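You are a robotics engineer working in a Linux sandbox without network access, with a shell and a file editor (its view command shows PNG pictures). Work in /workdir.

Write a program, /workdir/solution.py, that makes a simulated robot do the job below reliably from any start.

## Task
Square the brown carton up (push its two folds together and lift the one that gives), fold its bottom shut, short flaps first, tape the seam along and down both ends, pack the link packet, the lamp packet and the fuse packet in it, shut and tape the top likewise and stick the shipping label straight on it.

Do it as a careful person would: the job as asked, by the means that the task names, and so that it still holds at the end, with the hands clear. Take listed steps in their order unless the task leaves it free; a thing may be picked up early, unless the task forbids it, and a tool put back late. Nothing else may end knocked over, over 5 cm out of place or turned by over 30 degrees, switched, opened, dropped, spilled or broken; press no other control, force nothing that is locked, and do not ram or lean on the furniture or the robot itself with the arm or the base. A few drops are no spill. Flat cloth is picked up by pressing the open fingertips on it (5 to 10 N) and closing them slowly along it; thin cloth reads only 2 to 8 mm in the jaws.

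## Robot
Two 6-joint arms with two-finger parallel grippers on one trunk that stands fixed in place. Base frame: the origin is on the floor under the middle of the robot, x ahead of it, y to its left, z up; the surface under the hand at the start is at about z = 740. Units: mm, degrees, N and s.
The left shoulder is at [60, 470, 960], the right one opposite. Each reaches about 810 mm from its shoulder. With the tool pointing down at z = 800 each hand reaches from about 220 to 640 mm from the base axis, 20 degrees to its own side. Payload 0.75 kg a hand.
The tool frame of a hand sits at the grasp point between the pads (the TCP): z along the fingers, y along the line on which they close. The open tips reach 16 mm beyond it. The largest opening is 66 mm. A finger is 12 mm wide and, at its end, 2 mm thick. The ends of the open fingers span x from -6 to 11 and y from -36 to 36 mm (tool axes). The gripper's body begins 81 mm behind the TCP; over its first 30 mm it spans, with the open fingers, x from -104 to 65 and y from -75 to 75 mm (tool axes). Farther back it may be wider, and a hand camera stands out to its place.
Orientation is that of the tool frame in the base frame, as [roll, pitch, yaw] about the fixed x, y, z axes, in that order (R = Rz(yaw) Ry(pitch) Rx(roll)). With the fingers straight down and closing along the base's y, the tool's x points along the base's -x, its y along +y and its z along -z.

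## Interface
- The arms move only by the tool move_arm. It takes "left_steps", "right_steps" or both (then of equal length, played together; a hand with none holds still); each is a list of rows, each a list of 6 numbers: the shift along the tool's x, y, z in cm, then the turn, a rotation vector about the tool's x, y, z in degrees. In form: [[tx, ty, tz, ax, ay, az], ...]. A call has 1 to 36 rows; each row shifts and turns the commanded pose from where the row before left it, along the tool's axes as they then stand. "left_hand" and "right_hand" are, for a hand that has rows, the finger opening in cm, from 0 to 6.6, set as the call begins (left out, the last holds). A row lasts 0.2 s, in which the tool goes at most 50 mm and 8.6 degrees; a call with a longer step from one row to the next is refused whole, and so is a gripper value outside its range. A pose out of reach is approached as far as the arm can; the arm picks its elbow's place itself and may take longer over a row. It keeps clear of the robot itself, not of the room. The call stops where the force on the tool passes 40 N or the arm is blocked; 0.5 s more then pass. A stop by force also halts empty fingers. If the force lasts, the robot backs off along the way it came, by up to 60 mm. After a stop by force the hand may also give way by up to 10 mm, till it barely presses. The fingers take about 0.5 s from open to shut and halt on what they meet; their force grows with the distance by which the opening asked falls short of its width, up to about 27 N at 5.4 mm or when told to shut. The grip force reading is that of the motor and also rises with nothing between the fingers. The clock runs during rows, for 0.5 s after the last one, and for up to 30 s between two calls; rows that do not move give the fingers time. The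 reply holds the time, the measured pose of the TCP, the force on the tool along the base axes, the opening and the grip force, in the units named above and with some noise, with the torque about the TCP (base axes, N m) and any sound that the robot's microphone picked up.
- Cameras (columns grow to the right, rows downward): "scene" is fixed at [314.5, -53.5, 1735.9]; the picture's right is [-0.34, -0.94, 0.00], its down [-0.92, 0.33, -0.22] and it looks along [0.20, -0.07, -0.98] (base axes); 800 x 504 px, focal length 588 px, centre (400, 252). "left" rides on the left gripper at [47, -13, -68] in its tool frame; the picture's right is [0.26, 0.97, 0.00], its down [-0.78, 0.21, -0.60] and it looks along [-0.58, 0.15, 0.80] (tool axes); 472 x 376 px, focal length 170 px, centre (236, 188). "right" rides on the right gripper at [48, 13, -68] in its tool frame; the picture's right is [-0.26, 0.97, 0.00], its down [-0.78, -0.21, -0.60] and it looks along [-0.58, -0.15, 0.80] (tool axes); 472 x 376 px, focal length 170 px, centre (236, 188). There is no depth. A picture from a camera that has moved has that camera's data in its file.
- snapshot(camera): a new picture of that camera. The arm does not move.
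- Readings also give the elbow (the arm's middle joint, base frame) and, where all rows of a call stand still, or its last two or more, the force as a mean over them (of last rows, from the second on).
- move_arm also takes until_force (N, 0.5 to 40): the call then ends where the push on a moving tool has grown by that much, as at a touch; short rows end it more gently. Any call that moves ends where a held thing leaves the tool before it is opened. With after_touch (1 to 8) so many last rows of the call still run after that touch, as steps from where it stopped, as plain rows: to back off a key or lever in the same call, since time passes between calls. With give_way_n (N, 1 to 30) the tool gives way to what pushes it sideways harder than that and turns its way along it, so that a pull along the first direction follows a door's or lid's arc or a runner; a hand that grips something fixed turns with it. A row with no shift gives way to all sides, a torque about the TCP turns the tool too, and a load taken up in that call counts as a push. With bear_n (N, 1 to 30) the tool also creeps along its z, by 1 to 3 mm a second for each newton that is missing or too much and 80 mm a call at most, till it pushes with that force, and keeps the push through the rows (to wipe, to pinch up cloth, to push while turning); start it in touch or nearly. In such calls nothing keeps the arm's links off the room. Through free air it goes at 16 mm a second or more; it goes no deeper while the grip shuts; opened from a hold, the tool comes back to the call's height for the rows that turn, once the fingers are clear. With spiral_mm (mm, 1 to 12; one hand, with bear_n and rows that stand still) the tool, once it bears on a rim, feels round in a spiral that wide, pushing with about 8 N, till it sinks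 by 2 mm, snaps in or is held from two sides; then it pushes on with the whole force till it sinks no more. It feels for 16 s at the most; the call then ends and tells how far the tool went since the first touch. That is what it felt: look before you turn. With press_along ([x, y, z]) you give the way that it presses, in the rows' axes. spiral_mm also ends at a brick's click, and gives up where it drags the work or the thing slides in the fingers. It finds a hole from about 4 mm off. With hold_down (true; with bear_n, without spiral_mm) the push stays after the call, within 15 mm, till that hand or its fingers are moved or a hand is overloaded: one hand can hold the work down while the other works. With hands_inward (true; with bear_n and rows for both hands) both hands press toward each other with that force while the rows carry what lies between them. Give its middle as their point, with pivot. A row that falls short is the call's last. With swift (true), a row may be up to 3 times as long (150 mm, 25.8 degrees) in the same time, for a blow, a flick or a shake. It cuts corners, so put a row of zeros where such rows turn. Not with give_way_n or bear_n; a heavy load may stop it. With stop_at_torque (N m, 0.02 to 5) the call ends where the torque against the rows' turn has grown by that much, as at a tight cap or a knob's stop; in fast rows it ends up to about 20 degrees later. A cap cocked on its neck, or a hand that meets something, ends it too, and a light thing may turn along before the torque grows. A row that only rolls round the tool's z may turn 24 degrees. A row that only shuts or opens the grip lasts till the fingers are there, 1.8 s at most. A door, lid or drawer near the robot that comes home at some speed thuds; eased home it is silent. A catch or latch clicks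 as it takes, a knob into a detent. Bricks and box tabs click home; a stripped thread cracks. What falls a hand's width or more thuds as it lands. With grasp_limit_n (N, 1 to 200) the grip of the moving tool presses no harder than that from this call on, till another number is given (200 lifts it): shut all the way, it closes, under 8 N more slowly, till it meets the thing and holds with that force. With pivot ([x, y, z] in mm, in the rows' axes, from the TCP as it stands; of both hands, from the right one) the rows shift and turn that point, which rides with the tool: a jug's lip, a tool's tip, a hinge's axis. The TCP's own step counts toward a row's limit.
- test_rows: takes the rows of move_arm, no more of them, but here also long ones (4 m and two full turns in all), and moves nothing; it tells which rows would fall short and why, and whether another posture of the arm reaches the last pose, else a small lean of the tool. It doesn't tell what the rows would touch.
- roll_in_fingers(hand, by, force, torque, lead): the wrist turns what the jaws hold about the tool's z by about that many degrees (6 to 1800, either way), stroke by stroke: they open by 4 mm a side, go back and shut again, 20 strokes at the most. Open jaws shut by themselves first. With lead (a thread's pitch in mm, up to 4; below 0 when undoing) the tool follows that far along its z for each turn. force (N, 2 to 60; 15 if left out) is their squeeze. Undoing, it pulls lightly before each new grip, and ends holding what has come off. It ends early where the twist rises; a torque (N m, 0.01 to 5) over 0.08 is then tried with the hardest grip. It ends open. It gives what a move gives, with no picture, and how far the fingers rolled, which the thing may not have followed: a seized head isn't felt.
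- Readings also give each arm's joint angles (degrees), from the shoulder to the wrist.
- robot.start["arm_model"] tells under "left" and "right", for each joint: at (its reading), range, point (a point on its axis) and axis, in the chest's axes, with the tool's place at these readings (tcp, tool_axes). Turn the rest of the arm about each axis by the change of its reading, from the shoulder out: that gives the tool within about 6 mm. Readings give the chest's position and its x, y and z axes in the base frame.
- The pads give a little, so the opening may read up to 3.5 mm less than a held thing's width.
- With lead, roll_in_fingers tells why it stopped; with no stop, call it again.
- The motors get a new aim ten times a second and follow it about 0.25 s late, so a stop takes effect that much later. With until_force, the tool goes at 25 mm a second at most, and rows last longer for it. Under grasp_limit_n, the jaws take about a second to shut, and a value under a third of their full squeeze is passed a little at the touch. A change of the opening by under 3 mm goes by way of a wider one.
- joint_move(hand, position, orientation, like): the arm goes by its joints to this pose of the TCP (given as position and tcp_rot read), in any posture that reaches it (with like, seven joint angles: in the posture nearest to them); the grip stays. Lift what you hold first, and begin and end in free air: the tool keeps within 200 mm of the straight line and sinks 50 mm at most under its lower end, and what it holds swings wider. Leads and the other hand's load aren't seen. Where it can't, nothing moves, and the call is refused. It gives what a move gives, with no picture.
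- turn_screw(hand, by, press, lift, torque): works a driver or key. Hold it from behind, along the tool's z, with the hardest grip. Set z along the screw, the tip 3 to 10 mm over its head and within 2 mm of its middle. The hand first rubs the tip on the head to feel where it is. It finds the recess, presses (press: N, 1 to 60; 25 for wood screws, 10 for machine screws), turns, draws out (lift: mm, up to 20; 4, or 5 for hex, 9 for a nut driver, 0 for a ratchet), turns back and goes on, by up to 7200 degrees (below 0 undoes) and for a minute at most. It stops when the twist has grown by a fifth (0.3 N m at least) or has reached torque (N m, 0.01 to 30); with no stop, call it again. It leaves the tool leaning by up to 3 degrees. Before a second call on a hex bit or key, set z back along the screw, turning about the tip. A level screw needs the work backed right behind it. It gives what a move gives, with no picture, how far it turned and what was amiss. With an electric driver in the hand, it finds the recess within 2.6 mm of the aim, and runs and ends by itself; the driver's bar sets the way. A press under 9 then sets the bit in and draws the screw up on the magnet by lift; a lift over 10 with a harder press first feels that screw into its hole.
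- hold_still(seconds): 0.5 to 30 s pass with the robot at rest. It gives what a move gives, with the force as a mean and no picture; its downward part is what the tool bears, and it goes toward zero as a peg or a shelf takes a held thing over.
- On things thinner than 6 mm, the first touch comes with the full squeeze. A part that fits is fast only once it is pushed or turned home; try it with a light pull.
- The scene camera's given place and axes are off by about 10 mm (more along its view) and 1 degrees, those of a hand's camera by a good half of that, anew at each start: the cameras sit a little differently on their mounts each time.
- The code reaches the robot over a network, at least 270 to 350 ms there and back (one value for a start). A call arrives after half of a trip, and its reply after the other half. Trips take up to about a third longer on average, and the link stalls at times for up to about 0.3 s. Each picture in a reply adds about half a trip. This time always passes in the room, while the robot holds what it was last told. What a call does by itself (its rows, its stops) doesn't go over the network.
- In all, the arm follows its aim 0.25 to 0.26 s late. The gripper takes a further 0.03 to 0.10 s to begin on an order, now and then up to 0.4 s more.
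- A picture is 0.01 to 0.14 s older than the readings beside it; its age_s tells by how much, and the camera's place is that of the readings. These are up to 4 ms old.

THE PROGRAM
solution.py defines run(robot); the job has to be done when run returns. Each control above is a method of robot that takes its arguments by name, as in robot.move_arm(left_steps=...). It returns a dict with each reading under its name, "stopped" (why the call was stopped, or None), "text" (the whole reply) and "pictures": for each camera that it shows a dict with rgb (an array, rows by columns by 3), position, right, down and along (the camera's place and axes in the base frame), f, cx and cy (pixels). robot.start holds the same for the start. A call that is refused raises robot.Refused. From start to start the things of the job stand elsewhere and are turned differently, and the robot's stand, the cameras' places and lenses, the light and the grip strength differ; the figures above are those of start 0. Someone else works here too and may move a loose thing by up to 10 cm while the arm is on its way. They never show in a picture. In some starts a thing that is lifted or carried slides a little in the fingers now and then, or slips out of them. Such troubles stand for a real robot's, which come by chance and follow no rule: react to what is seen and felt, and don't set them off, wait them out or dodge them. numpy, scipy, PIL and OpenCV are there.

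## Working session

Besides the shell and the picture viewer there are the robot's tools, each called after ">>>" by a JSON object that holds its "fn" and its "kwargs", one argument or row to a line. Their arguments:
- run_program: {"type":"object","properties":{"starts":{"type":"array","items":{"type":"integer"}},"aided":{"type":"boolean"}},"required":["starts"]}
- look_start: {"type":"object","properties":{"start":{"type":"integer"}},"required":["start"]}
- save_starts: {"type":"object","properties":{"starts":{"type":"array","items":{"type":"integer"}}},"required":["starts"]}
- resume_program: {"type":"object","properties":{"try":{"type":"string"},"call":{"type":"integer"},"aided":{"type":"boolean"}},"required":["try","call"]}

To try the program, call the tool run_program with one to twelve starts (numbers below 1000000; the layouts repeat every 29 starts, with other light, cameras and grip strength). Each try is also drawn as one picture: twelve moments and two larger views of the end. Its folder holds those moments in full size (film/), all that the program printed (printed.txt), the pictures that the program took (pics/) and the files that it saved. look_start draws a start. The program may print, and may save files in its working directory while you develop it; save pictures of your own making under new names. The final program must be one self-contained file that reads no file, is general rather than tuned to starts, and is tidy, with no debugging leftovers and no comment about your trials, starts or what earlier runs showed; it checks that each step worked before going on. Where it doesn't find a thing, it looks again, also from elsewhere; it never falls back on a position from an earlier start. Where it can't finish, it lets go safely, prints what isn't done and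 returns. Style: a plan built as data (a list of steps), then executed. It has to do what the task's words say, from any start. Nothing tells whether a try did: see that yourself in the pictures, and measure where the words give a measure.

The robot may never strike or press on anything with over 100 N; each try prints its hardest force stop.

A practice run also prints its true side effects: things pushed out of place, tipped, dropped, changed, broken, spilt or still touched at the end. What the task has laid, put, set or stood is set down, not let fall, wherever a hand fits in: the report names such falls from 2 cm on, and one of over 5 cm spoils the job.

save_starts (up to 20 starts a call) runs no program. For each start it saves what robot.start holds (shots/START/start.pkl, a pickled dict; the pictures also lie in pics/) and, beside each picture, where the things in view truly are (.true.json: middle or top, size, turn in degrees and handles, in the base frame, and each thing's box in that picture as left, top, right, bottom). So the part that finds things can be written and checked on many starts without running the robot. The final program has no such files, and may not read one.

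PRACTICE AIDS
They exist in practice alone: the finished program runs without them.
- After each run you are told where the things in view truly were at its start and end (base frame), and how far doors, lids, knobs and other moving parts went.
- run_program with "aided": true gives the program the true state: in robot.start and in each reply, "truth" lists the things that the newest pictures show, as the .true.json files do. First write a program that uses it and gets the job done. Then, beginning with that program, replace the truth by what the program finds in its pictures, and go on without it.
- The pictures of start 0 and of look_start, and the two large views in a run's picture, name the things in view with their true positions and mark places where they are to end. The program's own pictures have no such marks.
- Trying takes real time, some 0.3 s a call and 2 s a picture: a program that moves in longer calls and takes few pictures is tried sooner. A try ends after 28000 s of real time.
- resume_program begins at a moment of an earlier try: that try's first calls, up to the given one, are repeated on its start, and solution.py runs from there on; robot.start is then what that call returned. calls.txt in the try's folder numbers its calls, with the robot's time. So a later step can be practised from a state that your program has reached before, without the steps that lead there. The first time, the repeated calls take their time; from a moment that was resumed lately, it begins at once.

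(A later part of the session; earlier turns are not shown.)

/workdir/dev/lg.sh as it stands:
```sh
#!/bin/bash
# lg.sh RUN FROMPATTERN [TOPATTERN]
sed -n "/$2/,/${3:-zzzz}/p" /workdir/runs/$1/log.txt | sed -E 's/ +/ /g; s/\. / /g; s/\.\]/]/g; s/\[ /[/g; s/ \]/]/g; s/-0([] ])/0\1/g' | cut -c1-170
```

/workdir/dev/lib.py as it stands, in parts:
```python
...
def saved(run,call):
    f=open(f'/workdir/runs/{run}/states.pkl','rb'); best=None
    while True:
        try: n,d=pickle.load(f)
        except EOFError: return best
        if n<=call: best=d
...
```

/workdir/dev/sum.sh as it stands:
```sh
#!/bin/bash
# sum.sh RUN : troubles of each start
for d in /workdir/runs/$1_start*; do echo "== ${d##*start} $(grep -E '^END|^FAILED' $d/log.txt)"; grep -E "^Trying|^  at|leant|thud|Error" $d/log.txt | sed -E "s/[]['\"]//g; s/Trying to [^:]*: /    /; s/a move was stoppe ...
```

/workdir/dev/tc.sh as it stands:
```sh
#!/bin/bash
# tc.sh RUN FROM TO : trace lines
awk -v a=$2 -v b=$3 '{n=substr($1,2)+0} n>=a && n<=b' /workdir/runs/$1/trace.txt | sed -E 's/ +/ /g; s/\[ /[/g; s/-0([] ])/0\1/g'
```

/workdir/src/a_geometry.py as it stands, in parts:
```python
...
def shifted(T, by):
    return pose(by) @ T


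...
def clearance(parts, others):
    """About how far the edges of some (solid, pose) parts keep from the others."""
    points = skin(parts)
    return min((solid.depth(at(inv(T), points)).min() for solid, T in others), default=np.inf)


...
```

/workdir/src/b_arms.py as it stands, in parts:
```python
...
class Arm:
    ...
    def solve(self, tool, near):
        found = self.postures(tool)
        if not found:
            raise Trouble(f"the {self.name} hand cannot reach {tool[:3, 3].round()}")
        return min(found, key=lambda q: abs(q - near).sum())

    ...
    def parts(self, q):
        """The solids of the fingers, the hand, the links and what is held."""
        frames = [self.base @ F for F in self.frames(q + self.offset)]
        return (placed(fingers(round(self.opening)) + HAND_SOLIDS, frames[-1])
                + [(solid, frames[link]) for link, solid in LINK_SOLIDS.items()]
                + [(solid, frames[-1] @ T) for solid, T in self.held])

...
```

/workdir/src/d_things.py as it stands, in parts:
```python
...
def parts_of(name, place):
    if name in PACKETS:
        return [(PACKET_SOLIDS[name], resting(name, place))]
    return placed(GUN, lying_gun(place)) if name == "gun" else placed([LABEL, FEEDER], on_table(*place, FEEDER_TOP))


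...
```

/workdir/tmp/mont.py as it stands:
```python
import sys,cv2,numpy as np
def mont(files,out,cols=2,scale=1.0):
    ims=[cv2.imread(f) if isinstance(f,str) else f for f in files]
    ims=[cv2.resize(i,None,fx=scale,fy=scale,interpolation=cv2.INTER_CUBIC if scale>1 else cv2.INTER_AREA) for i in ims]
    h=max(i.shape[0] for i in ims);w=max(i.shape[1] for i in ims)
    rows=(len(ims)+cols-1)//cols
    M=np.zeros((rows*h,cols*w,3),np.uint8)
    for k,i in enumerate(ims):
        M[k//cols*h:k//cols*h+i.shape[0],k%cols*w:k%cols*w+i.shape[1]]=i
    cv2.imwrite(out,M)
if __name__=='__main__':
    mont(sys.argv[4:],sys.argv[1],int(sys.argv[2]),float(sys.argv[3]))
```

View /workdir/tmp/m.png

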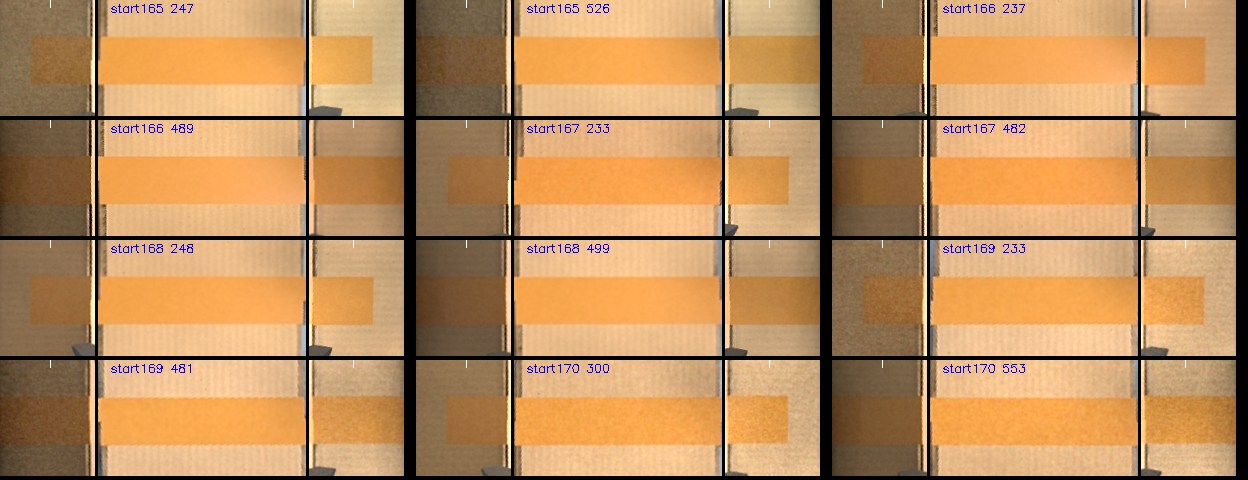

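>>> {"fn": "run_program", "kwargs": {
  "starts": [171,172,173,174,175,176,177,178,179,180,181,185]
}}

```text
start 171: the program ran to its end; ended at 1048 s after 553 calls; force stops 0; side effects: none; picture: runs/067_start171/film.png
truly, at the start (base frame, mm): link packet middle [467.0, -14.0, 757.0], turned -125.0 degrees; brown carton inside top [443.0, -231.0, 813.0], turned -92.0 degrees; lamp packet middle [396.0, 142.0, 759.0], turned 112.0 degrees; fuse packet middle [551.0, 207.0, 755.0], turned -112.0 degrees; shipping label middle [632.0, 85.0, 815.0], turned -111.0 degrees; brown carton left bottom flap middle [406.0, -200.0, 748.0], turned to 0.0 degrees (shut 90.0, open 0.0); brown carton front bottom flap middle [401.0, -230.0, 742.0], turned to 0.0 degrees (shut 90.0, open 0.0); brown carton left wall middle [486.0, -202.0, 748.0], turned to 2.0 degrees (shut 90.0, open 0.0); brown carton back bottom flap middle [398.0, -370.0, 751.0], turned to 0.0 degrees (shut 90.0, open 0.0); brown carton back wall middle [481.0, -372.0, 751.0], turned to 178.0 degrees (shut 90.0, open 0.0); brown carton left top flap middle [566.0, -205.0, 748.0], turned to 0.0 degrees (shut 90.0, open 0.0); brown carton front top flap middle [569.0, -235.0, 742.0], turned to 0.0 degrees (shut 90.0, open 0.0); brown carton back top flap middle [565.0, -375.0, 751.0], turned to 0.0 degrees (shut 90.0, open 0.0)
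truly, at the end (base frame, mm): brown carton middle [460.0, -176.0, 790.0], turned -91.0 degrees; shipping label middle [354.0, -172.0, 840.0], turned 179.0 degrees; red tape gun middle [511.0, -545.0, 769.0], turned 10.0 degrees; brown carton right wall middle [386.0, -278.0, 790.0], turned to 89.1 degrees (shut 90.0, open 0.0); brown carton right top flap middle [386.0, -242.0, 834.0], turned to 89.9 degrees (shut 90.0, open 0.0); brown carton back top flap middle [352.0, -176.0, 838.0], turned to 90.2 degrees (shut 90.0, open 0.0); brown carton front top flap middle [424.0, -176.0, 838.0], turned to 90.1 degrees (shut 90.0, open 0.0)
truly, parts that move: brown carton left bottom flap turns from 90 (shut) to 0 (open) degrees: 0 at the start, 0 to 111 on the way, 89.7 at the end; brown carton front bottom flap turns from 90 (shut) to 0 (open) degrees: 0 at the start, 0 to 90.3 on the way, 90 at the end; brown carton left wall turns from 90 (shut) to 0 (open) degrees: 2 at the start, 2 to 135 on the way, 89.1 at the end; brown carton back bottom flap turns from 90 (shut) to 0 (open) degrees: 0 at the start, -0.4 to 90.3 on the way, 90 at the end; brown carton back wall turns from 90 (shut) to 0 (open) degrees: 178 at the start, 45 to 178 on the way, 90.9 at the end; brown carton left top flap turns from 90 (shut) to 0 (open) degrees: 0 at the start, 0 to 108.6 on the way, 89.9 at the end; brown carton front top flap turns from 90 (shut) to 0 (open) degrees: 0 at the start, -0.9 to 90.3 on the way, 90.1 at the end; brown carton back top flap turns from 90 (shut) to 0 (open) degrees: 0 at the start, -1 to 90.4 on the way, 90.2 at the end

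start 172: the program ran to its end; ended at 1044 s after 554 calls; force stops 0; side effects: none; picture: runs/067_start172/film.png
truly, at the start (base frame, mm): brown carton middle [421.0, -204.0, 742.0], turned -61.0 degrees; link packet middle [416.0, 2.0, 757.0], turned 71.0 degrees; brown carton inside top [384.0, -224.0, 813.0], turned -61.0 degrees; lamp packet middle [320.0, 222.0, 759.0], turned 94.0 degrees; fuse packet middle [442.0, 118.0, 755.0], turned 78.0 degrees; shipping label middle [569.0, 126.0, 815.0], turned -124.0 degrees; brown carton back wall middle [488.0, -326.0, 751.0], turned to 178.0 degrees (shut 90.0, open 0.0); brown carton back bottom flap middle [414.0, -366.0, 751.0], turned to 0.0 degrees (shut 90.0, open 0.0); brown carton back top flap middle [562.0, -286.0, 751.0], turned to 0.0 degrees (shut 90.0, open 0.0); red tape gun middle [487.0, -519.0, 769.0], turned 4.0 degrees; brown carton front bottom flap middle [347.0, -244.0, 742.0], turned to 0.0 degrees (shut 90.0, open 0.0); brown carton left wall middle [407.0, -177.0, 748.0], turned to 2.0 degrees (shut 90.0, open 0.0); brown carton left bottom flap middle [336.0, -215.0, 748.0], turned to 0.0 degrees (shut 90.0, open 0.0); brown carton front top flap middle [495.0, -163.0, 742.0], turned to 0.0 degrees (shut 90.0, open 0.0); brown carton left top flap middle [477.0, -139.0, 748.0], turned to 0.0 degrees (shut 90.0, open 0.0); carton leaflet middle [776.0, -278.0, 873.0], turned -91.0 degrees
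truly, at the end (base frame, mm): brown carton middle [442.0, -184.0, 790.0], turned -96.0 degrees; shipping label middle [338.0, -173.0, 840.0], turned 174.0 degrees; red tape gun middle [485.0, -518.0, 769.0], turned 4.0 degrees; brown carton right wall middle [360.0, -279.0, 790.0], turned to 89.0 degrees (shut 90.0, open 0.0); brown carton right top flap middle [363.0, -244.0, 834.0], turned to 89.9 degrees (shut 90.0, open 0.0); brown carton back top flap middle [335.0, -175.0, 838.0], turned to 90.2 degrees (shut 90.0, open 0.0); brown carton front top flap middle [407.0, -181.0, 838.0], turned to 90.1 degrees (shut 90.0, open 0.0)
truly, parts that move: brown carton back wall turns from 90 (shut) to 0 (open) degrees: 178 at the start, 45 to 178 on the way, 91 at the end; brown carton back bottom flap turns from 90 (shut) to 0 (open) degrees: 0 at the start, 0 to 90.4 on the way, 90 at the end; brown carton back top flap turns from 90 (shut) to 0 (open) degrees: 0 at the start, -0.9 to 90.4 on the way, 90.2 at the end; brown carton front bottom flap turns from 90 (shut) to 0 (open) degrees: 0 at the start, 0 to 90.4 on the way, 90 at the end; brown carton left wall turns from 90 (shut) to 0 (open) degrees: 2 at the start, 2 to 135 on the way, 89 at the end; brown carton left bottom flap turns from 90 (shut) to 0 (open) degrees: 0 at the start, 0 to 117.1 on the way, 89.7 at the end; brown carton front top flap turns from 90 (shut) to 0 (open) degrees: 0 at the start, -1.8 to 90.3 on the way, 90.1 at the end; brown carton left top flap turns from 90 (shut) to 0 (open) degrees: 0 at the start, 0 to 109.4 on the way, 89.9 at the end

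start 173: the program ran to its end; ended at 1113 s after 573 calls; force stops 0; side effects: none; picture: runs/067_start173/film.png
truly, at the start (base frame, mm): brown carton middle [440.0, -186.0, 742.0], turned -73.0 degrees; link packet middle [378.0, 151.0, 757.0], turned -91.0 degrees; brown carton inside top [400.0, -198.0, 813.0], turned -73.0 degrees; lamp packet middle [538.0, 14.0, 759.0], turned -32.0 degrees; fuse packet middle [422.0, -12.0, 755.0], turned 89.0 degrees; shipping label middle [500.0, 157.0, 815.0], turned -69.0 degrees; brown carton back bottom flap middle [401.0, -344.0, 751.0], turned to 0.0 degrees (shut 90.0, open 0.0); brown carton back wall middle [481.0, -319.0, 751.0], turned to 178.0 degrees (shut 90.0, open 0.0); brown carton front bottom flap middle [360.0, -210.0, 742.0], turned to 0.0 degrees (shut 90.0, open 0.0); label feeder middle [531.0, 168.0, 777.0], turned -69.0 degrees; brown carton left bottom flap middle [355.0, -181.0, 748.0], turned to 0.0 degrees (shut 90.0, open 0.0); brown carton back top flap middle [562.0, -295.0, 751.0], turned to 0.0 degrees (shut 90.0, open 0.0); brown carton left wall middle [431.0, -157.0, 748.0], turned to 2.0 degrees (shut 90.0, open 0.0); red tape gun middle [509.0, -513.0, 769.0], turned 17.0 degrees; brown carton front top flap middle [520.0, -161.0, 742.0], turned to 0.0 degrees (shut 90.0, open 0.0); brown carton left top flap middle [508.0, -133.0, 748.0], turned to 0.0 degrees (shut 90.0, open 0.0)
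truly, at the end (base frame, mm): brown carton middle [457.0, -163.0, 790.0], turned -90.0 degrees; shipping label middle [350.0, -162.0, 840.0], turned -179.0 degrees; red tape gun middle [514.0, -511.0, 769.0], turned 17.0 degrees; brown carton right wall middle [386.0, -267.0, 790.0], turned to 88.9 degrees (shut 90.0, open 0.0); brown carton right top flap middle [385.0, -231.0, 834.0], turned to 89.9 degrees (shut 90.0, open 0.0); label feeder middle [531.0, 168.0, 777.0], turned -69.0 degrees; brown carton back top flap middle [349.0, -166.0, 838.0], turned to 90.3 degrees (shut 90.0, open 0.0); brown carton front top flap middle [421.0, -164.0, 838.0], turned to 90.1 degrees (shut 90.0, open 0.0)
truly, parts that move: brown carton back bottom flap turns from 90 (shut) to 0 (open) degrees: 0 at the start, 0 to 90.3 on the way, 90 at the end; brown carton back wall turns from 90 (shut) to 0 (open) degrees: 178 at the start, 45 to 178 on the way, 91.1 at the end; brown carton front bottom flap turns from 90 (shut) to 0 (open) degrees: 0 at the start, 0 to 90.3 on the way, 90 at the end; brown carton left bottom flap turns from 90 (shut) to 0 (open) degrees: 0 at the start, 0 to 107.5 on the way, 89.7 at the end; brown carton back top flap turns from 90 (shut) to 0 (open) degrees: 0 at the start, -0.3 to 90.4 on the way, 90.3 at the end; brown carton left wall turns from 90 (shut) to 0 (open) degrees: 2 at the start, 2 to 135 on the way, 88.9 at the end; brown carton front top flap turns from 90 (shut) to 0 (open) degrees: 0 at the start, -1.4 to 90.3 on the way, 90.1 at the end; brown carton left top flap turns from 90 (shut) to 0 (open) degrees: 0 at the start, 0 to 106.8 on the way, 89.9 at the end

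start 174: the program ran to its end; ended at 1035 s after 550 calls; force stops 0; side effects: none; picture: runs/067_start174/film.png
truly, at the start (base frame, mm): brown carton middle [471.0, -169.0, 742.0], turned -73.0 degrees; link packet middle [359.0, 21.0, 757.0], turned 165.0 degrees; brown carton inside top [431.0, -181.0, 813.0], turned -73.0 degrees; lamp packet middle [522.0, 42.0, 759.0], turned -70.0 degrees; fuse packet middle [448.0, 192.0, 755.0], turned 75.0 degrees; shipping label middle [641.0, 92.0, 815.0], turned -82.0 degrees; brown carton left bottom flap middle [386.0, -163.0, 748.0], turned to 0.0 degrees (shut 90.0, open 0.0); brown carton front bottom flap middle [391.0, -193.0, 742.0], turned to 0.0 degrees (shut 90.0, open 0.0); brown carton left wall middle [462.0, -140.0, 748.0], turned to 2.0 degrees (shut 90.0, open 0.0); brown carton back bottom flap middle [431.0, -327.0, 751.0], turned to 0.0 degrees (shut 90.0, open 0.0); brown carton back wall middle [511.0, -303.0, 751.0], turned to 178.0 degrees (shut 90.0, open 0.0); brown carton left top flap middle [539.0, -117.0, 748.0], turned to 0.0 degrees (shut 90.0, open 0.0); brown carton front top flap middle [551.0, -144.0, 742.0], turned to 0.0 degrees (shut 90.0, open 0.0); brown carton back top flap middle [592.0, -278.0, 751.0], turned to 0.0 degrees (shut 90.0, open 0.0); label feeder middle [674.0, 96.0, 777.0], turned -82.0 degrees
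truly, at the end (base frame, mm): brown carton middle [455.0, -170.0, 790.0], turned -91.0 degrees; shipping label middle [350.0, -168.0, 840.0], turned 179.0 degrees; red tape gun middle [532.0, -535.0, 769.0], turned -7.0 degrees; brown carton right wall middle [381.0, -271.0, 790.0], turned to 89.2 degrees (shut 90.0, open 0.0); brown carton right top flap middle [382.0, -236.0, 834.0], turned to 89.9 degrees (shut 90.0, open 0.0); brown carton back top flap middle [347.0, -170.0, 838.0], turned to 90.2 degrees (shut 90.0, open 0.0); brown carton front top flap middle [420.0, -169.0, 838.0], turned to 90.2 degrees (shut 90.0, open 0.0)
truly, parts that move: brown carton left bottom flap turns from 90 (shut) to 0 (open) degrees: 0 at the start, 0 to 108.1 on the way, 89.7 at the end; brown carton front bottom flap turns from 90 (shut) to 0 (open) degrees: 0 at the start, 0 to 90.3 on the way, 90 at the end; brown carton left wall turns from 90 (shut) to 0 (open) degrees: 2 at the start, 2 to 135 on the way, 89.2 at the end; brown carton back bottom flap turns from 90 (shut) to 0 (open) degrees: 0 at the start, 0 to 90.4 on the way, 90 at the end; brown carton back wall turns from 90 (shut) to 0 (open) degrees: 178 at the start, 45 to 178 on the way, 90.8 at the end; brown carton left top flap turns from 90 (shut) to 0 (open) degrees: 0 at the start, 0 to 113.8 on the way, 89.9 at the end; brown carton front top flap turns from 90 (shut) to 0 (open) degrees: 0 at the start, -2.5 to 90.3 on the way, 90.2 at the end; brown carton back top flap turns from 90 (shut) to 0 (open) degrees: 0 at the start, -1 to 90.4 on the way, 90.2 at the end

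start 175: the program ran to its end; ended at 1033 s after 538 calls; force stops 0; side effects: none; picture: runs/067_start175/film.png
truly, at the start (base frame, mm): brown carton middle [376.0, -131.0, 742.0], turned -86.0 degrees; link packet middle [467.0, 31.0, 757.0], turned 99.0 degrees; brown carton inside top [334.0, -134.0, 813.0], turned -86.0 degrees; lamp packet middle [474.0, 145.0, 759.0], turned 129.0 degrees; fuse packet middle [298.0, 165.0, 755.0], turned 112.0 degrees; shipping label middle [573.0, 90.0, 815.0], turned -90.0 degrees; brown carton back wall middle [386.0, -270.0, 751.0], turned to 178.0 degrees (shut 90.0, open 0.0); brown carton back top flap middle [470.0, -264.0, 751.0], turned to 0.0 degrees (shut 90.0, open 0.0); brown carton back bottom flap middle [302.0, -276.0, 751.0], turned to 0.0 degrees (shut 90.0, open 0.0); brown carton front top flap middle [459.0, -124.0, 742.0], turned to 0.0 degrees (shut 90.0, open 0.0); brown carton left wall middle [374.0, -101.0, 748.0], turned to 2.0 degrees (shut 90.0, open 0.0); brown carton left top flap middle [453.0, -95.0, 748.0], turned to 0.0 degrees (shut 90.0, open 0.0); brown carton front bottom flap middle [292.0, -137.0, 742.0], turned to 0.0 degrees (shut 90.0, open 0.0); brown carton left bottom flap middle [294.0, -106.0, 748.0], turned to 0.0 degrees (shut 90.0, open 0.0); red tape gun middle [464.0, -506.0, 769.0], turned 10.0 degrees; carton leaflet middle [784.0, -240.0, 873.0], turned -90.0 degrees
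truly, at the end (base frame, mm): brown carton middle [440.0, -178.0, 790.0], turned -93.0 degrees; shipping label middle [335.0, -173.0, 840.0], turned 177.0 degrees; red tape gun middle [467.0, -508.0, 769.0], turned 10.0 degrees; brown carton right wall middle [363.0, -278.0, 790.0], turned to 88.2 degrees (shut 90.0, open 0.0); brown carton right top flap middle [364.0, -243.0, 834.0], turned to 89.9 degrees (shut 90.0, open 0.0); brown carton back top flap middle [332.0, -177.0, 838.0], turned to 90.2 degrees (shut 90.0, open 0.0); brown carton front top flap middle [405.0, -177.0, 838.0], turned to 90.1 degrees (shut 90.0, open 0.0)
truly, parts that move: brown carton back wall turns from 90 (shut) to 0 (open) degrees: 178 at the start, 45 to 178 on the way, 91.8 at the end; brown carton back top flap turns from 90 (shut) to 0 (open) degrees: 0 at the start, -0.8 to 90.4 on the way, 90.2 at the end; brown carton back bottom flap turns from 90 (shut) to 0 (open) degrees: 0 at the start, 0 to 90.4 on the way, 90 at the end; brown carton front top flap turns from 90 (shut) to 0 (open) degrees: 0 at the start, -1.3 to 90.4 on the way, 90.1 at the end; brown carton left wall turns from 90 (shut) to 0 (open) degrees: 2 at the start, 2 to 135 on the way, 88.2 at the end; brown carton left top flap turns from 90 (shut) to 0 (open) degrees: 0 at the start, 0 to 112.4 on the way, 89.9 at the end; brown carton front bottom flap turns from 90 (shut) to 0 (open) degrees: 0 at the start, 0 to 90.4 on the way, 90 at the end; brown carton left bottom flap turns from 90 (shut) to 0 (open) degrees: 0 at the start, 0 to 112.7 on the way, 89.7 at the end

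start 176: the program ran to its end; ended at 978 s after 529 calls; force stops 0; side effects: none; picture: runs/067_start176/film.png
truly, at the start (base frame, mm): link packet middle [387.0, 40.0, 757.0], turned 49.0 degrees; brown carton inside top [339.0, -173.0, 813.0], turned -93.0 degrees; lamp packet middle [432.0, 204.0, 759.0], turned 15.0 degrees; fuse packet middle [330.0, 230.0, 755.0], turned 26.0 degrees; shipping label middle [570.0, 143.0, 815.0], turned -88.0 degrees; brown carton left wall middle [383.0, -146.0, 748.0], turned to 2.0 degrees (shut 90.0, open 0.0); brown carton left bottom flap middle [303.0, -141.0, 748.0], turned to 0.0 degrees (shut 90.0, open 0.0); brown carton left top flap middle [463.0, -151.0, 748.0], turned to 0.0 degrees (shut 90.0, open 0.0); brown carton front bottom flap middle [298.0, -171.0, 742.0], turned to 0.0 degrees (shut 90.0, open 0.0); brown carton front top flap middle [465.0, -181.0, 742.0], turned to 0.0 degrees (shut 90.0, open 0.0); brown carton back wall middle [373.0, -316.0, 751.0], turned to 178.0 degrees (shut 90.0, open 0.0); brown carton back bottom flap middle [289.0, -310.0, 751.0], turned to 0.0 degrees (shut 90.0, open 0.0); brown carton back top flap middle [456.0, -321.0, 751.0], turned to 0.0 degrees (shut 90.0, open 0.0); red tape gun middle [481.0, -518.0, 769.0], turned 19.0 degrees; carton leaflet middle [769.0, -270.0, 873.0], turned -88.0 degrees
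truly, at the end (base frame, mm): brown carton middle [447.0, -175.0, 790.0], turned -91.0 degrees; shipping label middle [344.0, -170.0, 840.0], turned 180.0 degrees; red tape gun middle [481.0, -518.0, 769.0], turned 19.0 degrees; brown carton right wall middle [374.0, -276.0, 790.0], turned to 89.2 degrees (shut 90.0, open 0.0); brown carton right top flap middle [374.0, -241.0, 834.0], turned to 89.9 degrees (shut 90.0, open 0.0); brown carton right bottom flap middle [374.0, -241.0, 745.0], turned to 89.7 degrees (shut 90.0, open 0.0); brown carton back top flap middle [339.0, -175.0, 838.0], turned to 90.2 degrees (shut 90.0, open 0.0); brown carton front top flap middle [412.0, -174.0, 838.0], turned to 90.1 degrees (shut 90.0, open 0.0); label feeder middle [603.0, 144.0, 777.0], turned -88.0 degrees
truly, parts that move: brown carton left wall turns from 90 (shut) to 0 (open) degrees: 2 at the start, 2 to 135 on the way, 89.2 at the end; brown carton left bottom flap turns from 90 (shut) to 0 (open) degrees: 0 at the start, 0 to 114 on the way, 89.7 at the end; brown carton left top flap turns from 90 (shut) to 0 (open) degrees: 0 at the start, 0 to 110.7 on the way, 89.9 at the end; brown carton front bottom flap turns from 90 (shut) to 0 (open) degrees: 0 at the start, -0.3 to 90.3 on the way, 90 at the end; brown carton front top flap turns from 90 (shut) to 0 (open) degrees: 0 at the start, -1.1 to 90.3 on the way, 90.1 at the end; brown carton back wall turns from 90 (shut) to 0 (open) degrees: 178 at the start, 45 to 178 on the way, 90.8 at the end; brown carton back bottom flap turns from 90 (shut) to 0 (open) degrees: 0 at the start, 0 to 90.3 on the way, 89.9 at the end; brown carton back top flap turns from 90 (shut) to 0 (open) degrees: 0 at the start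, -0.9 to 90.4 on the way, 90.2 at the end

start 177: the program ran to its end; ended at 795 s after 413 calls; force stops 0; side effects: none; picture: runs/067_start177/film.png
truly, at the start (base frame, mm): brown carton middle [555.0, -170.0, 742.0], turned -102.0 degrees; link packet middle [482.0, 71.0, 757.0], turned 67.0 degrees; brown carton inside top [514.0, -161.0, 813.0], turned -102.0 degrees; lamp packet middle [592.0, 225.0, 759.0], turned -55.0 degrees; fuse packet middle [441.0, 210.0, 755.0], turned 119.0 degrees; shipping label middle [609.0, 62.0, 815.0], turned -98.0 degrees; brown carton front bottom flap middle [473.0, -152.0, 742.0], turned to 0.0 degrees (shut 90.0, open 0.0); brown carton left bottom flap middle [483.0, -124.0, 748.0], turned to 0.0 degrees (shut 90.0, open 0.0); brown carton back bottom flap middle [444.0, -289.0, 751.0], turned to 0.0 degrees (shut 90.0, open 0.0); brown carton left wall middle [561.0, -140.0, 748.0], turned to 2.0 degrees (shut 90.0, open 0.0); brown carton back wall middle [526.0, -307.0, 751.0], turned to 178.0 degrees (shut 90.0, open 0.0); label feeder middle [641.0, 58.0, 777.0], turned -98.0 degrees; brown carton left top flap middle [639.0, -157.0, 748.0], turned to 0.0 degrees (shut 90.0, open 0.0); brown carton front top flap middle [637.0, -187.0, 742.0], turned to 0.0 degrees (shut 90.0, open 0.0); brown carton back top flap middle [607.0, -324.0, 751.0], turned to 0.0 degrees (shut 90.0, open 0.0)
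truly, at the end (base frame, mm): brown carton middle [363.0, -160.0, 859.0], turned -85.0 degrees; link packet middle [437.0, 293.0, 757.0], turned 90.0 degrees; brown carton inside top [434.0, -154.0, 901.0], turned -85.0 degrees; lamp packet middle [542.0, 235.0, 759.0], turned 0.0 degrees; fuse packet middle [616.0, 277.0, 755.0], turned 0.0 degrees; shipping label middle [609.0, 62.0, 815.0], turned -98.0 degrees; brown carton right wall middle [444.0, -258.0, 859.0], turned to 87.3 degrees (shut 90.0, open 0.0); red tape gun middle [587.0, -551.0, 769.0], turned 15.0 degrees; brown carton right bottom flap middle [442.0, -223.0, 903.0], turned to 90.0 degrees (shut 90.0, open 0.0); brown carton right top flap middle [444.0, -258.0, 779.0], turned to 0.1 degrees (shut 90.0, open 0.0); brown carton front bottom flap middle [398.0, -157.0, 907.0], turned to 90.3 degrees (shut 90.0, open 0.0); brown carton back bottom flap middle [470.0, -157.0, 907.0], turned to 89.9 degrees (shut 90.0, open 0.0)
truly, parts that move: brown carton front bottom flap turns from 90 (shut) to 0 (open) degrees: 0 at the start, -4.4 to 90.4 on the way, 90.3 at the end; brown carton left bottom flap turns from 90 (shut) to 0 (open) degrees: 0 at the start, 0 to 111.6 on the way, 90 at the end; brown carton back bottom flap turns from 90 (shut) to 0 (open) degrees: 0 at the start, 0 to 90.4 on the way, 89.9 at the end; brown carton left wall turns from 90 (shut) to 0 (open) degrees: 2 at the start, 2 to 135 on the way, 87.3 at the end; brown carton back wall turns from 90 (shut) to 0 (open) degrees: 178 at the start, 45 to 178 on the way, 92.7 at the end; brown carton left top flap turns from 90 (shut) to 0 (open) degrees: 0 at the start, 0 to 0 on the way, 0 at the end; brown carton front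 top flap turns from 90 (shut) to 0 (open) degrees: 0 at the start, -1 to 2.2 on the way, 1 at the end; brown carton back top flap turns from 90 (shut) to 0 (open) degrees: 0 at the start, -0.7 to 3.4 on the way, -0.2 at the end

start 178: the program ran to its end; ended at 1013 s after 546 calls; force stops 0; side effects: none; picture: runs/067_start178/film.png
truly, at the start (base frame, mm): brown carton middle [398.0, -224.0, 742.0], turned -82.0 degrees; link packet middle [512.0, 19.0, 757.0], turned 142.0 degrees; brown carton inside top [356.0, -230.0, 813.0], turned -82.0 degrees; lamp packet middle [505.0, 176.0, 759.0], turned 14.0 degrees; fuse packet middle [389.0, 21.0, 755.0], turned -100.0 degrees; shipping label middle [630.0, 99.0, 815.0], turned -76.0 degrees; brown carton left wall middle [394.0, -194.0, 748.0], turned to 2.0 degrees (shut 90.0, open 0.0); brown carton left bottom flap middle [315.0, -206.0, 748.0], turned to 0.0 degrees (shut 90.0, open 0.0); brown carton front bottom flap middle [315.0, -236.0, 742.0], turned to 0.0 degrees (shut 90.0, open 0.0); brown carton left top flap middle [473.0, -183.0, 748.0], turned to 0.0 degrees (shut 90.0, open 0.0); brown carton back wall middle [418.0, -363.0, 751.0], turned to 178.0 degrees (shut 90.0, open 0.0); brown carton front top flap middle [481.0, -212.0, 742.0], turned to 0.0 degrees (shut 90.0, open 0.0); brown carton back bottom flap middle [335.0, -374.0, 751.0], turned to 0.0 degrees (shut 90.0, open 0.0); brown carton back top flap middle [501.0, -351.0, 751.0], turned to 0.0 degrees (shut 90.0, open 0.0); label feeder middle [662.0, 107.0, 777.0], turned -76.0 degrees
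truly, at the end (base frame, mm): brown carton middle [455.0, -182.0, 790.0], turned -93.0 degrees; shipping label middle [347.0, -175.0, 840.0], turned 177.0 degrees; red tape gun middle [554.0, -567.0, 769.0], turned 10.0 degrees; brown carton right wall middle [378.0, -281.0, 790.0], turned to 89.4 degrees (shut 90.0, open 0.0); brown carton right top flap middle [379.0, -245.0, 834.0], turned to 89.9 degrees (shut 90.0, open 0.0); brown carton back top flap middle [347.0, -178.0, 838.0], turned to 90.2 degrees (shut 90.0, open 0.0); brown carton front top flap middle [419.0, -180.0, 838.0], turned to 90.2 degrees (shut 90.0, open 0.0)
truly, parts that move: brown carton left wall turns from 90 (shut) to 0 (open) degrees: 2 at the start, 2 to 135 on the way, 89.4 at the end; brown carton left bottom flap turns from 90 (shut) to 0 (open) degrees: 0 at the start, 0 to 113.8 on the way, 89.7 at the end; brown carton front bottom flap turns from 90 (shut) to 0 (open) degrees: 0 at the start, -0.2 to 90.3 on the way, 90 at the end; brown carton left top flap turns from 90 (shut) to 0 (open) degrees: 0 at the start, 0 to 111.8 on the way, 89.9 at the end; brown carton back wall turns from 90 (shut) to 0 (open) degrees: 178 at the start, 45 to 178 on the way, 90.6 at the end; brown carton front top flap turns from 90 (shut) to 0 (open) degrees: 0 at the start, -1.4 to 90.3 on the way, 90.2 at the end; brown carton back bottom flap turns from 90 (shut) to 0 (open) degrees: 0 at the start, 0 to 90.3 on the way, 90 at the end; brown carton back top flap turns from 90 (shut) to 0 (open) degrees: 0 at the start, -0.2 to 90.3 on the way, 90.2 at the end

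start 179: the program ran to its end; ended at 256 s after 131 calls; force stops 3, the hardest at 56 N; side effects: none; picture: runs/067_start179/film.png
truly, at the start (base frame, mm): brown carton middle [406.0, -207.0, 742.0], turned -58.0 degrees; link packet middle [562.0, -110.0, 757.0], turned 27.0 degrees; brown carton inside top [370.0, -229.0, 813.0], turned -58.0 degrees; lamp packet middle [302.0, 115.0, 759.0], turned -9.0 degrees; fuse packet middle [438.0, -8.0, 755.0], turned -60.0 degrees; shipping label middle [487.0, 144.0, 815.0], turned -93.0 degrees; brown carton front bottom flap middle [335.0, -251.0, 742.0], turned to 0.0 degrees (shut 90.0, open 0.0); brown carton back bottom flap middle [408.0, -370.0, 751.0], turned to 0.0 degrees (shut 90.0, open 0.0); brown carton left bottom flap middle [322.0, -224.0, 748.0], turned to 0.0 degrees (shut 90.0, open 0.0); brown carton back wall middle [479.0, -327.0, 751.0], turned to 178.0 degrees (shut 90.0, open 0.0); brown carton left wall middle [390.0, -182.0, 748.0], turned to 2.0 degrees (shut 90.0, open 0.0); brown carton left top flap middle [458.0, -140.0, 748.0], turned to 0.0 degrees (shut 90.0, open 0.0); brown carton front top flap middle [477.0, -163.0, 742.0], turned to 0.0 degrees (shut 90.0, open 0.0); brown carton back top flap middle [551.0, -283.0, 751.0], turned to 0.0 degrees (shut 90.0, open 0.0); red tape gun middle [450.0, -566.0, 769.0], turned 14.0 degrees; carton leaflet middle [734.0, -290.0, 873.0], turned -90.0 degrees
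truly, at the end (base frame, mm): brown carton middle [406.0, -207.0, 742.0], turned -58.0 degrees; link packet middle [562.0, -110.0, 757.0], turned 27.0 degrees; brown carton inside top [370.0, -229.0, 813.0], turned -58.0 degrees; lamp packet middle [252.0, 215.0, 759.0], turned 0.0 degrees; fuse packet middle [403.0, 181.0, 755.0], turned 0.0 degrees; shipping label middle [487.0, 144.0, 815.0], turned -93.0 degrees; red tape gun middle [450.0, -566.0, 769.0], turned 14.0 degrees; brown carton back bottom flap middle [408.0, -370.0, 751.0], turned to 0.0 degrees (shut 90.0, open 0.0); brown carton back wall middle [479.0, -327.0, 751.0], turned to 178.0 degrees (shut 90.0, open 0.0); label feeder middle [520.0, 142.0, 777.0], turned -93.0 degrees; brown carton front bottom flap middle [335.0, -251.0, 742.0], turned to 0.0 degrees (shut 90.0, open 0.0); brown carton left bottom flap middle [322.0, -224.0, 748.0], turned to 0.0 degrees (shut 90.0, open 0.0); brown carton back top flap middle [551.0, -283.0, 751.0], turned to 0.0 degrees (shut 90.0, open 0.0)
truly, parts that move: brown carton front bottom flap turns from 90 (shut) to 0 (open) degrees: 0 at the start, 0 to 0 on the way, 0 at the end; brown carton back bottom flap turns from 90 (shut) to 0 (open) degrees: 0 at the start, 0 to 0 on the way, 0 at the end; brown carton left bottom flap turns from 90 (shut) to 0 (open) degrees: 0 at the start, 0 to 0 on the way, 0 at the end; brown carton back wall turns from 90 (shut) to 0 (open) degrees: 178 at the start, 178 to 178 on the way, 178 at the end; brown carton left wall turns from 90 (shut) to 0 (open) degrees: 2 at the start, 2 to 2 on the way, 2 at the end; brown carton left top flap turns from 90 (shut) to 0 (open) degrees: 0 at the start, 0 to 0 on the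 way, 0 at the end; brown carton front top flap turns from 90 (shut) to 0 (open) degrees: 0 at the start, 0 to 0 on the way, 0 at the end; brown carton back top flap turns from 90 (shut) to 0 (open) degrees: 0 at the start, 0 to 0 on the way, 0 at the end

start 180: the program ran to its end; ended at 1033 s after 547 calls; force stops 0; side effects: none; picture: runs/067_start180/film.png
truly, at the start (base frame, mm): link packet middle [428.0, 64.0, 757.0], turned -68.0 degrees; brown carton inside top [378.0, -140.0, 813.0], turned -90.0 degrees; lamp packet middle [398.0, 224.0, 759.0], turned -66.0 degrees; fuse packet middle [302.0, 61.0, 755.0], turned -161.0 degrees; shipping label middle [573.0, 90.0, 815.0], turned -90.0 degrees; brown carton back bottom flap middle [336.0, -280.0, 751.0], turned to 0.0 degrees (shut 90.0, open 0.0); brown carton back wall middle [420.0, -280.0, 751.0], turned to 178.0 degrees (shut 90.0, open 0.0); brown carton front bottom flap middle [336.0, -140.0, 742.0], turned to 0.0 degrees (shut 90.0, open 0.0); brown carton left bottom flap middle [340.0, -110.0, 748.0], turned to 0.0 degrees (shut 90.0, open 0.0); brown carton left wall middle [420.0, -110.0, 748.0], turned to 2.0 degrees (shut 90.0, open 0.0); brown carton back top flap middle [504.0, -280.0, 751.0], turned to 0.0 degrees (shut 90.0, open 0.0); brown carton front top flap middle [504.0, -140.0, 742.0], turned to 0.0 degrees (shut 90.0, open 0.0); brown carton left top flap middle [500.0, -110.0, 748.0], turned to 0.0 degrees (shut 90.0, open 0.0); red tape gun middle [464.0, -506.0, 769.0], turned 10.0 degrees; label feeder middle [606.0, 90.0, 777.0], turned -90.0 degrees
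truly, at the end (base frame, mm): brown carton middle [441.0, -173.0, 790.0], turned -90.0 degrees; shipping label middle [333.0, -171.0, 840.0], turned -180.0 degrees; red tape gun middle [461.0, -506.0, 769.0], turned 11.0 degrees; brown carton right wall middle [368.0, -274.0, 790.0], turned to 89.4 degrees (shut 90.0, open 0.0); brown carton right top flap middle [369.0, -239.0, 834.0], turned to 89.9 degrees (shut 90.0, open 0.0); brown carton back top flap middle [333.0, -173.0, 838.0], turned to 90.2 degrees (shut 90.0, open 0.0); brown carton front top flap middle [406.0, -172.0, 838.0], turned to 89.8 degrees (shut 90.0, open 0.0); brown carton back wall middle [298.0, -173.0, 790.0], turned to 90.6 degrees (shut 90.0, open 0.0)
truly, parts that move: brown carton back bottom flap turns from 90 (shut) to 0 (open) degrees: 0 at the start, -0.2 to 90.4 on the way, 90 at the end; brown carton back wall turns from 90 (shut) to 0 (open) degrees: 178 at the start, 45 to 178 on the way, 90.6 at the end; brown carton front bottom flap turns from 90 (shut) to 0 (open) degrees: 0 at the start, 0 to 90.3 on the way, 90 at the end; brown carton left bottom flap turns from 90 (shut) to 0 (open) degrees: 0 at the start, 0 to 114.9 on the way, 89.7 at the end; brown carton left wall turns from 90 (shut) to 0 (open) degrees: 2 at the start, 2 to 135 on the way, 89.4 at the end; brown carton back top flap turns from 90 (shut) to 0 (open) degrees: 0 at the start, -0.3 to 90.3 on the way, 90.2 at the end; brown carton front top flap turns from 90 (shut) to 0 (open) degrees: 0 at the start, -0.9 to 90.4 on the way, 89.8 at the end; brown carton left top flap turns from 90 (shut) to 0 (open) degrees: 0 at the start, 0 to 112.7 on the way, 89.9 at the end

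start 181: the program ran to its end; ended at 1122 s after 599 calls; force stops 0; side effects: none; picture: runs/067_start181/film.png
truly, at the start (base frame, mm): link packet middle [372.0, 25.0, 757.0], turned 34.0 degrees; brown carton inside top [527.0, -158.0, 813.0], turned -137.0 degrees; lamp packet middle [537.0, 59.0, 759.0], turned -88.0 degrees; fuse packet middle [376.0, 155.0, 755.0], turned 71.0 degrees; shipping label middle [647.0, 72.0, 815.0], turned -61.0 degrees; brown carton back bottom flap middle [397.0, -224.0, 751.0], turned to 0.0 degrees (shut 90.0, open 0.0); brown carton right bottom flap middle [378.0, -248.0, 744.0], turned to -0.0 degrees (shut 90.0, open 0.0); brown carton back wall middle [455.0, -285.0, 751.0], turned to 178.0 degrees (shut 90.0, open 0.0); brown carton back top flap middle [512.0, -346.0, 751.0], turned to 0.0 degrees (shut 90.0, open 0.0); brown carton front bottom flap middle [499.0, -128.0, 742.0], turned to 0.0 degrees (shut 90.0, open 0.0); brown carton left bottom flap middle [523.0, -110.0, 748.0], turned to 0.0 degrees (shut 90.0, open 0.0); brown carton left wall middle [578.0, -168.0, 748.0], turned to 2.0 degrees (shut 90.0, open 0.0); brown carton front top flap middle [614.0, -250.0, 742.0], turned to 0.0 degrees (shut 90.0, open 0.0); brown carton left top flap middle [633.0, -226.0, 748.0], turned to 0.0 degrees (shut 90.0, open 0.0); red tape gun middle [495.0, -523.0, 769.0], turned 4.0 degrees
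truly, at the end (base frame, mm): brown carton middle [459.0, -143.0, 790.0], turned -66.0 degrees; shipping label middle [360.0, -186.0, 840.0], turned -155.0 degrees; red tape gun middle [499.0, -519.0, 769.0], turned 6.0 degrees; brown carton right top flap middle [420.0, -234.0, 834.0], turned to 89.8 degrees (shut 90.0, open 0.0); brown carton right wall middle [435.0, -267.0, 790.0], turned to 88.6 degrees (shut 90.0, open 0.0); brown carton back top flap middle [361.0, -190.0, 838.0], turned to 90.1 degrees (shut 90.0, open 0.0); brown carton back wall middle [329.0, -204.0, 790.0], turned to 91.4 degrees (shut 90.0, open 0.0); brown carton front top flap middle [426.0, -157.0, 838.0], turned to 90.1 degrees (shut 90.0, open 0.0)
truly, parts that move: brown carton back bottom flap turns from 90 (shut) to 0 (open) degrees: 0 at the start, 0 to 90.3 on the way, 90 at the end; brown carton right bottom flap turns from 90 (shut) to 0 (open) degrees: -0 at the start, -0 to 117.9 on the way, 89.7 at the end; brown carton back wall turns from 90 (shut) to 0 (open) degrees: 178 at the start, 45 to 178 on the way, 91.4 at the end; brown carton back top flap turns from 90 (shut) to 0 (open) degrees: 0 at the start, -0.9 to 90.4 on the way, 90.1 at the end; brown carton front bottom flap turns from 90 (shut) to 0 (open) degrees: 0 at the start, -0.5 to 90.4 on the way, 90 at the end; brown carton left bottom flap turns from 90 (shut) to 0 (open) degrees: 0 at the start, 0 to 111 on the way, 89.7 at the end; brown carton left wall turns from 90 (shut) to 0 (open) degrees: 2 at the start, 2 to 135 on the way, 88.6 at the end; brown carton front top flap turns from 90 (shut) to 0 (open) degrees: 0 at the start, -1.7 to 90.3 on the way, 90.1 at the end

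start 185: the program ran to its end; ended at 1067 s after 577 calls; force stops 0; side effects: none; picture: runs/067_start185/film.png
truly, at the start (base frame, mm): brown carton middle [541.0, -241.0, 742.0], turned -84.0 degrees; link packet middle [449.0, -50.0, 757.0], turned -179.0 degrees; brown carton inside top [500.0, -246.0, 813.0], turned -84.0 degrees; lamp packet middle [504.0, 99.0, 759.0], turned 174.0 degrees; fuse packet middle [393.0, 161.0, 755.0], turned 45.0 degrees; shipping label middle [640.0, 76.0, 815.0], turned -72.0 degrees; brown carton left bottom flap middle [459.0, -221.0, 748.0], turned to 0.0 degrees (shut 90.0, open 0.0); brown carton front bottom flap middle [458.0, -251.0, 742.0], turned to 0.0 degrees (shut 90.0, open 0.0); brown carton back bottom flap middle [474.0, -390.0, 751.0], turned to 0.0 degrees (shut 90.0, open 0.0); brown carton left wall middle [538.0, -211.0, 748.0], turned to 2.0 degrees (shut 90.0, open 0.0); brown carton back wall middle [557.0, -380.0, 751.0], turned to 178.0 degrees (shut 90.0, open 0.0); brown carton left top flap middle [617.0, -202.0, 748.0], turned to 0.0 degrees (shut 90.0, open 0.0); brown carton front top flap middle [625.0, -232.0, 742.0], turned to 0.0 degrees (shut 90.0, open 0.0)
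truly, at the end (base frame, mm): brown carton middle [463.0, -158.0, 790.0], turned -81.0 degrees; shipping label middle [359.0, -175.0, 840.0], turned -170.0 degrees; red tape gun middle [512.0, -558.0, 769.0], turned -2.0 degrees; brown carton right wall middle [409.0, -271.0, 790.0], turned to 89.4 degrees (shut 90.0, open 0.0); brown carton right top flap middle [403.0, -236.0, 834.0], turned to 89.8 degrees (shut 90.0, open 0.0); brown carton back top flap middle [357.0, -177.0, 838.0], turned to 90.1 degrees (shut 90.0, open 0.0); brown carton back wall middle [322.0, -183.0, 790.0], turned to 90.6 degrees (shut 90.0, open 0.0); brown carton front top flap middle [428.0, -164.0, 838.0], turned to 90.1 degrees (shut 90.0, open 0.0)
truly, parts that move: brown carton left bottom flap turns from 90 (shut) to 0 (open) degrees: 0 at the start, 0 to 116.6 on the way, 89.7 at the end; brown carton front bottom flap turns from 90 (shut) to 0 (open) degrees: 0 at the start, -0.8 to 90.4 on the way, 90 at the end; brown carton back bottom flap turns from 90 (shut) to 0 (open) degrees: 0 at the start, 0 to 90.3 on the way, 90 at the end; brown carton left wall turns from 90 (shut) to 0 (open) degrees: 2 at the start, 2 to 135 on the way, 89.4 at the end; brown carton back wall turns from 90 (shut) to 0 (open) degrees: 178 at the start, 45 to 178 on the way, 90.6 at the end; brown carton left top flap turns from 90 (shut) to 0 (open) degrees: 0 at the start, 0 to 108.9 on the way, 89.8 at the end; brown carton front top flap turns from 90 (shut) to 0 (open) degrees: 0 at the start, -2.2 to 90.3 on the way, 90.1 at the end; brown carton back top flap turns from 90 (shut) to 0 (open) degrees: 0 at the start, -0.3 to 90.4 on the way, 90.1 at the end
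```

```bash
cd /workdir; dev/sum.sh 067 | cut -c1-125
```

```text
== 171 END call 553 t 1047
== 172 END call 554 t 1044
  at make_room:162, pick_packet:188, move:400, play:436 47
    row 4 (left hand): the held thing left the tool
== 173 END call 573 t 1112
== 174 END call 550 t 1035
== 175 END call 538 t 1032
== 176 END call 529 t 978
== 177 FAILED
  at check_tape:293 268
    tape is missing on the left end.
  at stand:256, carry:198, reach:372 376
    the right hand cannot reach all that it has to.
  at stand:256, carry:198, reach:372 386
    the right hand cannot reach all that it has to.
  at stand:256, carry:198, reach:372 396
    the right hand cannot reach all that it has to.
  at stand:256, carry:198, reach:372 406
    the right hand cannot reach all that it has to.
== 178 END call 546 t 1013
== 179 FAILED
  at make_room:162, pick_packet:186 76
    the fuse packet is not in the fingers.
  at make_room:162, pick_packet:181, move:400, play:436 90
    row 2 (left hand): the force on the tool passed its limit at 46 N 
  at make_room:162, pick_packet:181, move:400, play:436 106
    row 2 (left hand): the force on the tool passed its limit at 56 N 
  at make_room:162, pick_packet:181, move:400, play:436 122
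    row 2 (left hand): the force on the tool passed its limit at 46 N 
== 180 END call 547 t 1033
  at make_room:162, pick_packet:186 60
    the fuse packet is not in the fingers.
== 181 END call 599 t 1122
  at make_room:162, pick_packet:188, move:400, play:436 63
    row 4 (left hand): the held thing left the tool
== 185 END call 577 t 1066
```

```bash
cd /workdir && dev/lg.sh 067_start179 "STEP 1" | grep "find" | cut -c1-100 | head -9; dev/tc.sh 067_start179 73 91 | cut -c1-90; dev/lg.sh 067_start177 "STEP 3" | grep "loc " | sed -n '3,4p;8,14p' | cut -c1-70; python - <<'E'
import sys; sys.path.insert(0,'dev')
from lib import *
S=saved('067_start179',89); a=S['arms']['left']; print(a.now[:3,:].round(2).tolist(),a.q,a.offset)
for dz in (0,-37,-65):
    q=a.solve(shifted(a.aimed,dz*Z),a.goal); print([round(clearance([p],parts_of('label',S['places']['label']))) for p in a.parts(q)],[round(clearance(parts_of('label',S['places']['label']),[p])) for p in a.parts(q)])
print(saved('067_start177',376)['stations'],saved('067_start177',376)['table'][:2,3])
E
```

```text
[39] find link[562 -112 27] lamp[303 117 -9] fuse[439 -8 -61] [0.96, 0.96, 0.95]
[42] find lamp[304 117 -9] [0.97]
[54] find link[562 -112 27] lamp[254 218 0] fuse[439 -8 -61] [0.94, 0.97, 0.96]
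[57] find fuse[438 -9 -61] [0.96]
[70] find link[562 -112 27] lamp[254 218 0] fuse[331 169 0] [0.94, 0.97, 0.88]
[73] find fuse[331 169 0] [0.95]
[86] find link[562 -112 27] lamp[254 218 0] fuse[405 182 0] [0.95, 0.98, 0.87]
[89] find fuse[404 182 0] [0.79]
[102] find link[562 -113 27] lamp[254 218 -1] fuse[405 182 0] [0.94, 0.98, 0.86]
[74] pick_packet:181 l [331 170 779] e[0 1 0] F[1 0 2] w64 
[75] pick_packet:183 l [331 169 752] e[0 0 1] F[1 -1 2] w64 
[76] pick_packet:184 l [330 169 751] e[-1 0 0] F[-1 2 1] w24 
[78] recover:18 l [330 169 751] e[-1 0 0] F[-1 1 0] w20 
[79] recover:18 r [323 -560 1005] e[-2 0 1] F[0 0 -1] w66 
[80] withdraw:469 l [331 168 751] e[-1 0 0] F[-1 1 -1] w20 r [323 -560 1005] e[-2 0 1] F[0
[81] withdraw:478 l [329 168 840] e[-2 -1 -1] F[0 0 -4] w20 
[82] withdraw:478 r [325 -560 1091] e[0 0 -3] F[-4 0 -3] w66 
[83] follow:333 l [324 379 1005] e[-1 -1 1] F[6 -2 2] w20 r [325 -559 1004] e[0 1 0] F[0 0
[87] follow:333 l [405 181 817] e[0 -1 1] F[-5 3 2] w66 
[164] loc carry:212 [428 -164 -90 -90 87] 0.75
[176] loc catch_shorts:96 [429 -167 -88 -90 88] 0.75
[265] loc check_tape:286 [436 -162 -90 -90 87] 0.75
[278] loc stand:253 [436 -162 -90 -90 87] 0.87
[282] loc carry:200 [436 -162 -90 -90 87] 0.69
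[291] loc carry:212 [427 -163 -87 -90 87] 0.68
[304] loc fold_near:153 [428 -163 -87 -90 86] 0.83
[318] loc fold_near:165 [430 -161 -86 -90 87] 0.87
[343] loc hold_aside:226 [430 -161 -86 -90 87] 0.92
[[-0.0, 1.0, -0.0, 405.04], [1.0, 0.0, -0.0, 175.87], [-0.0, -0.0, -1.0, 832.89]] [ 40.6  30.4  91.2  -2.1  60.7 -47.9] [-0.  -0.3 -0.2  1.7 -2.  -1.3]
[2, 67, 98, 127, 122, 81, 249, 243, 176] [2, 67, 98, 127, 122, 81, 407, 236, 129]
[6, 67, 61, 90, 85, 44, 242, 215, 139] [-2, 69, 61, 90, 85, 44, 397, 229, 109]
[3, 67, 33, 62, 57, 34, 238, 193, 112] [-6, 70, 33, 62, 57, 33, 388, 219, 98]
{'flat': array([ 400., -160.,  -90.]), 'turning': array([ 440.6, -165. ,  -90. ]), 'taping': array([ 425.6, -162. ,  -90. ]), 'packing': array([405.6,  -5. , -90. ])} [345.6 322.9]
```

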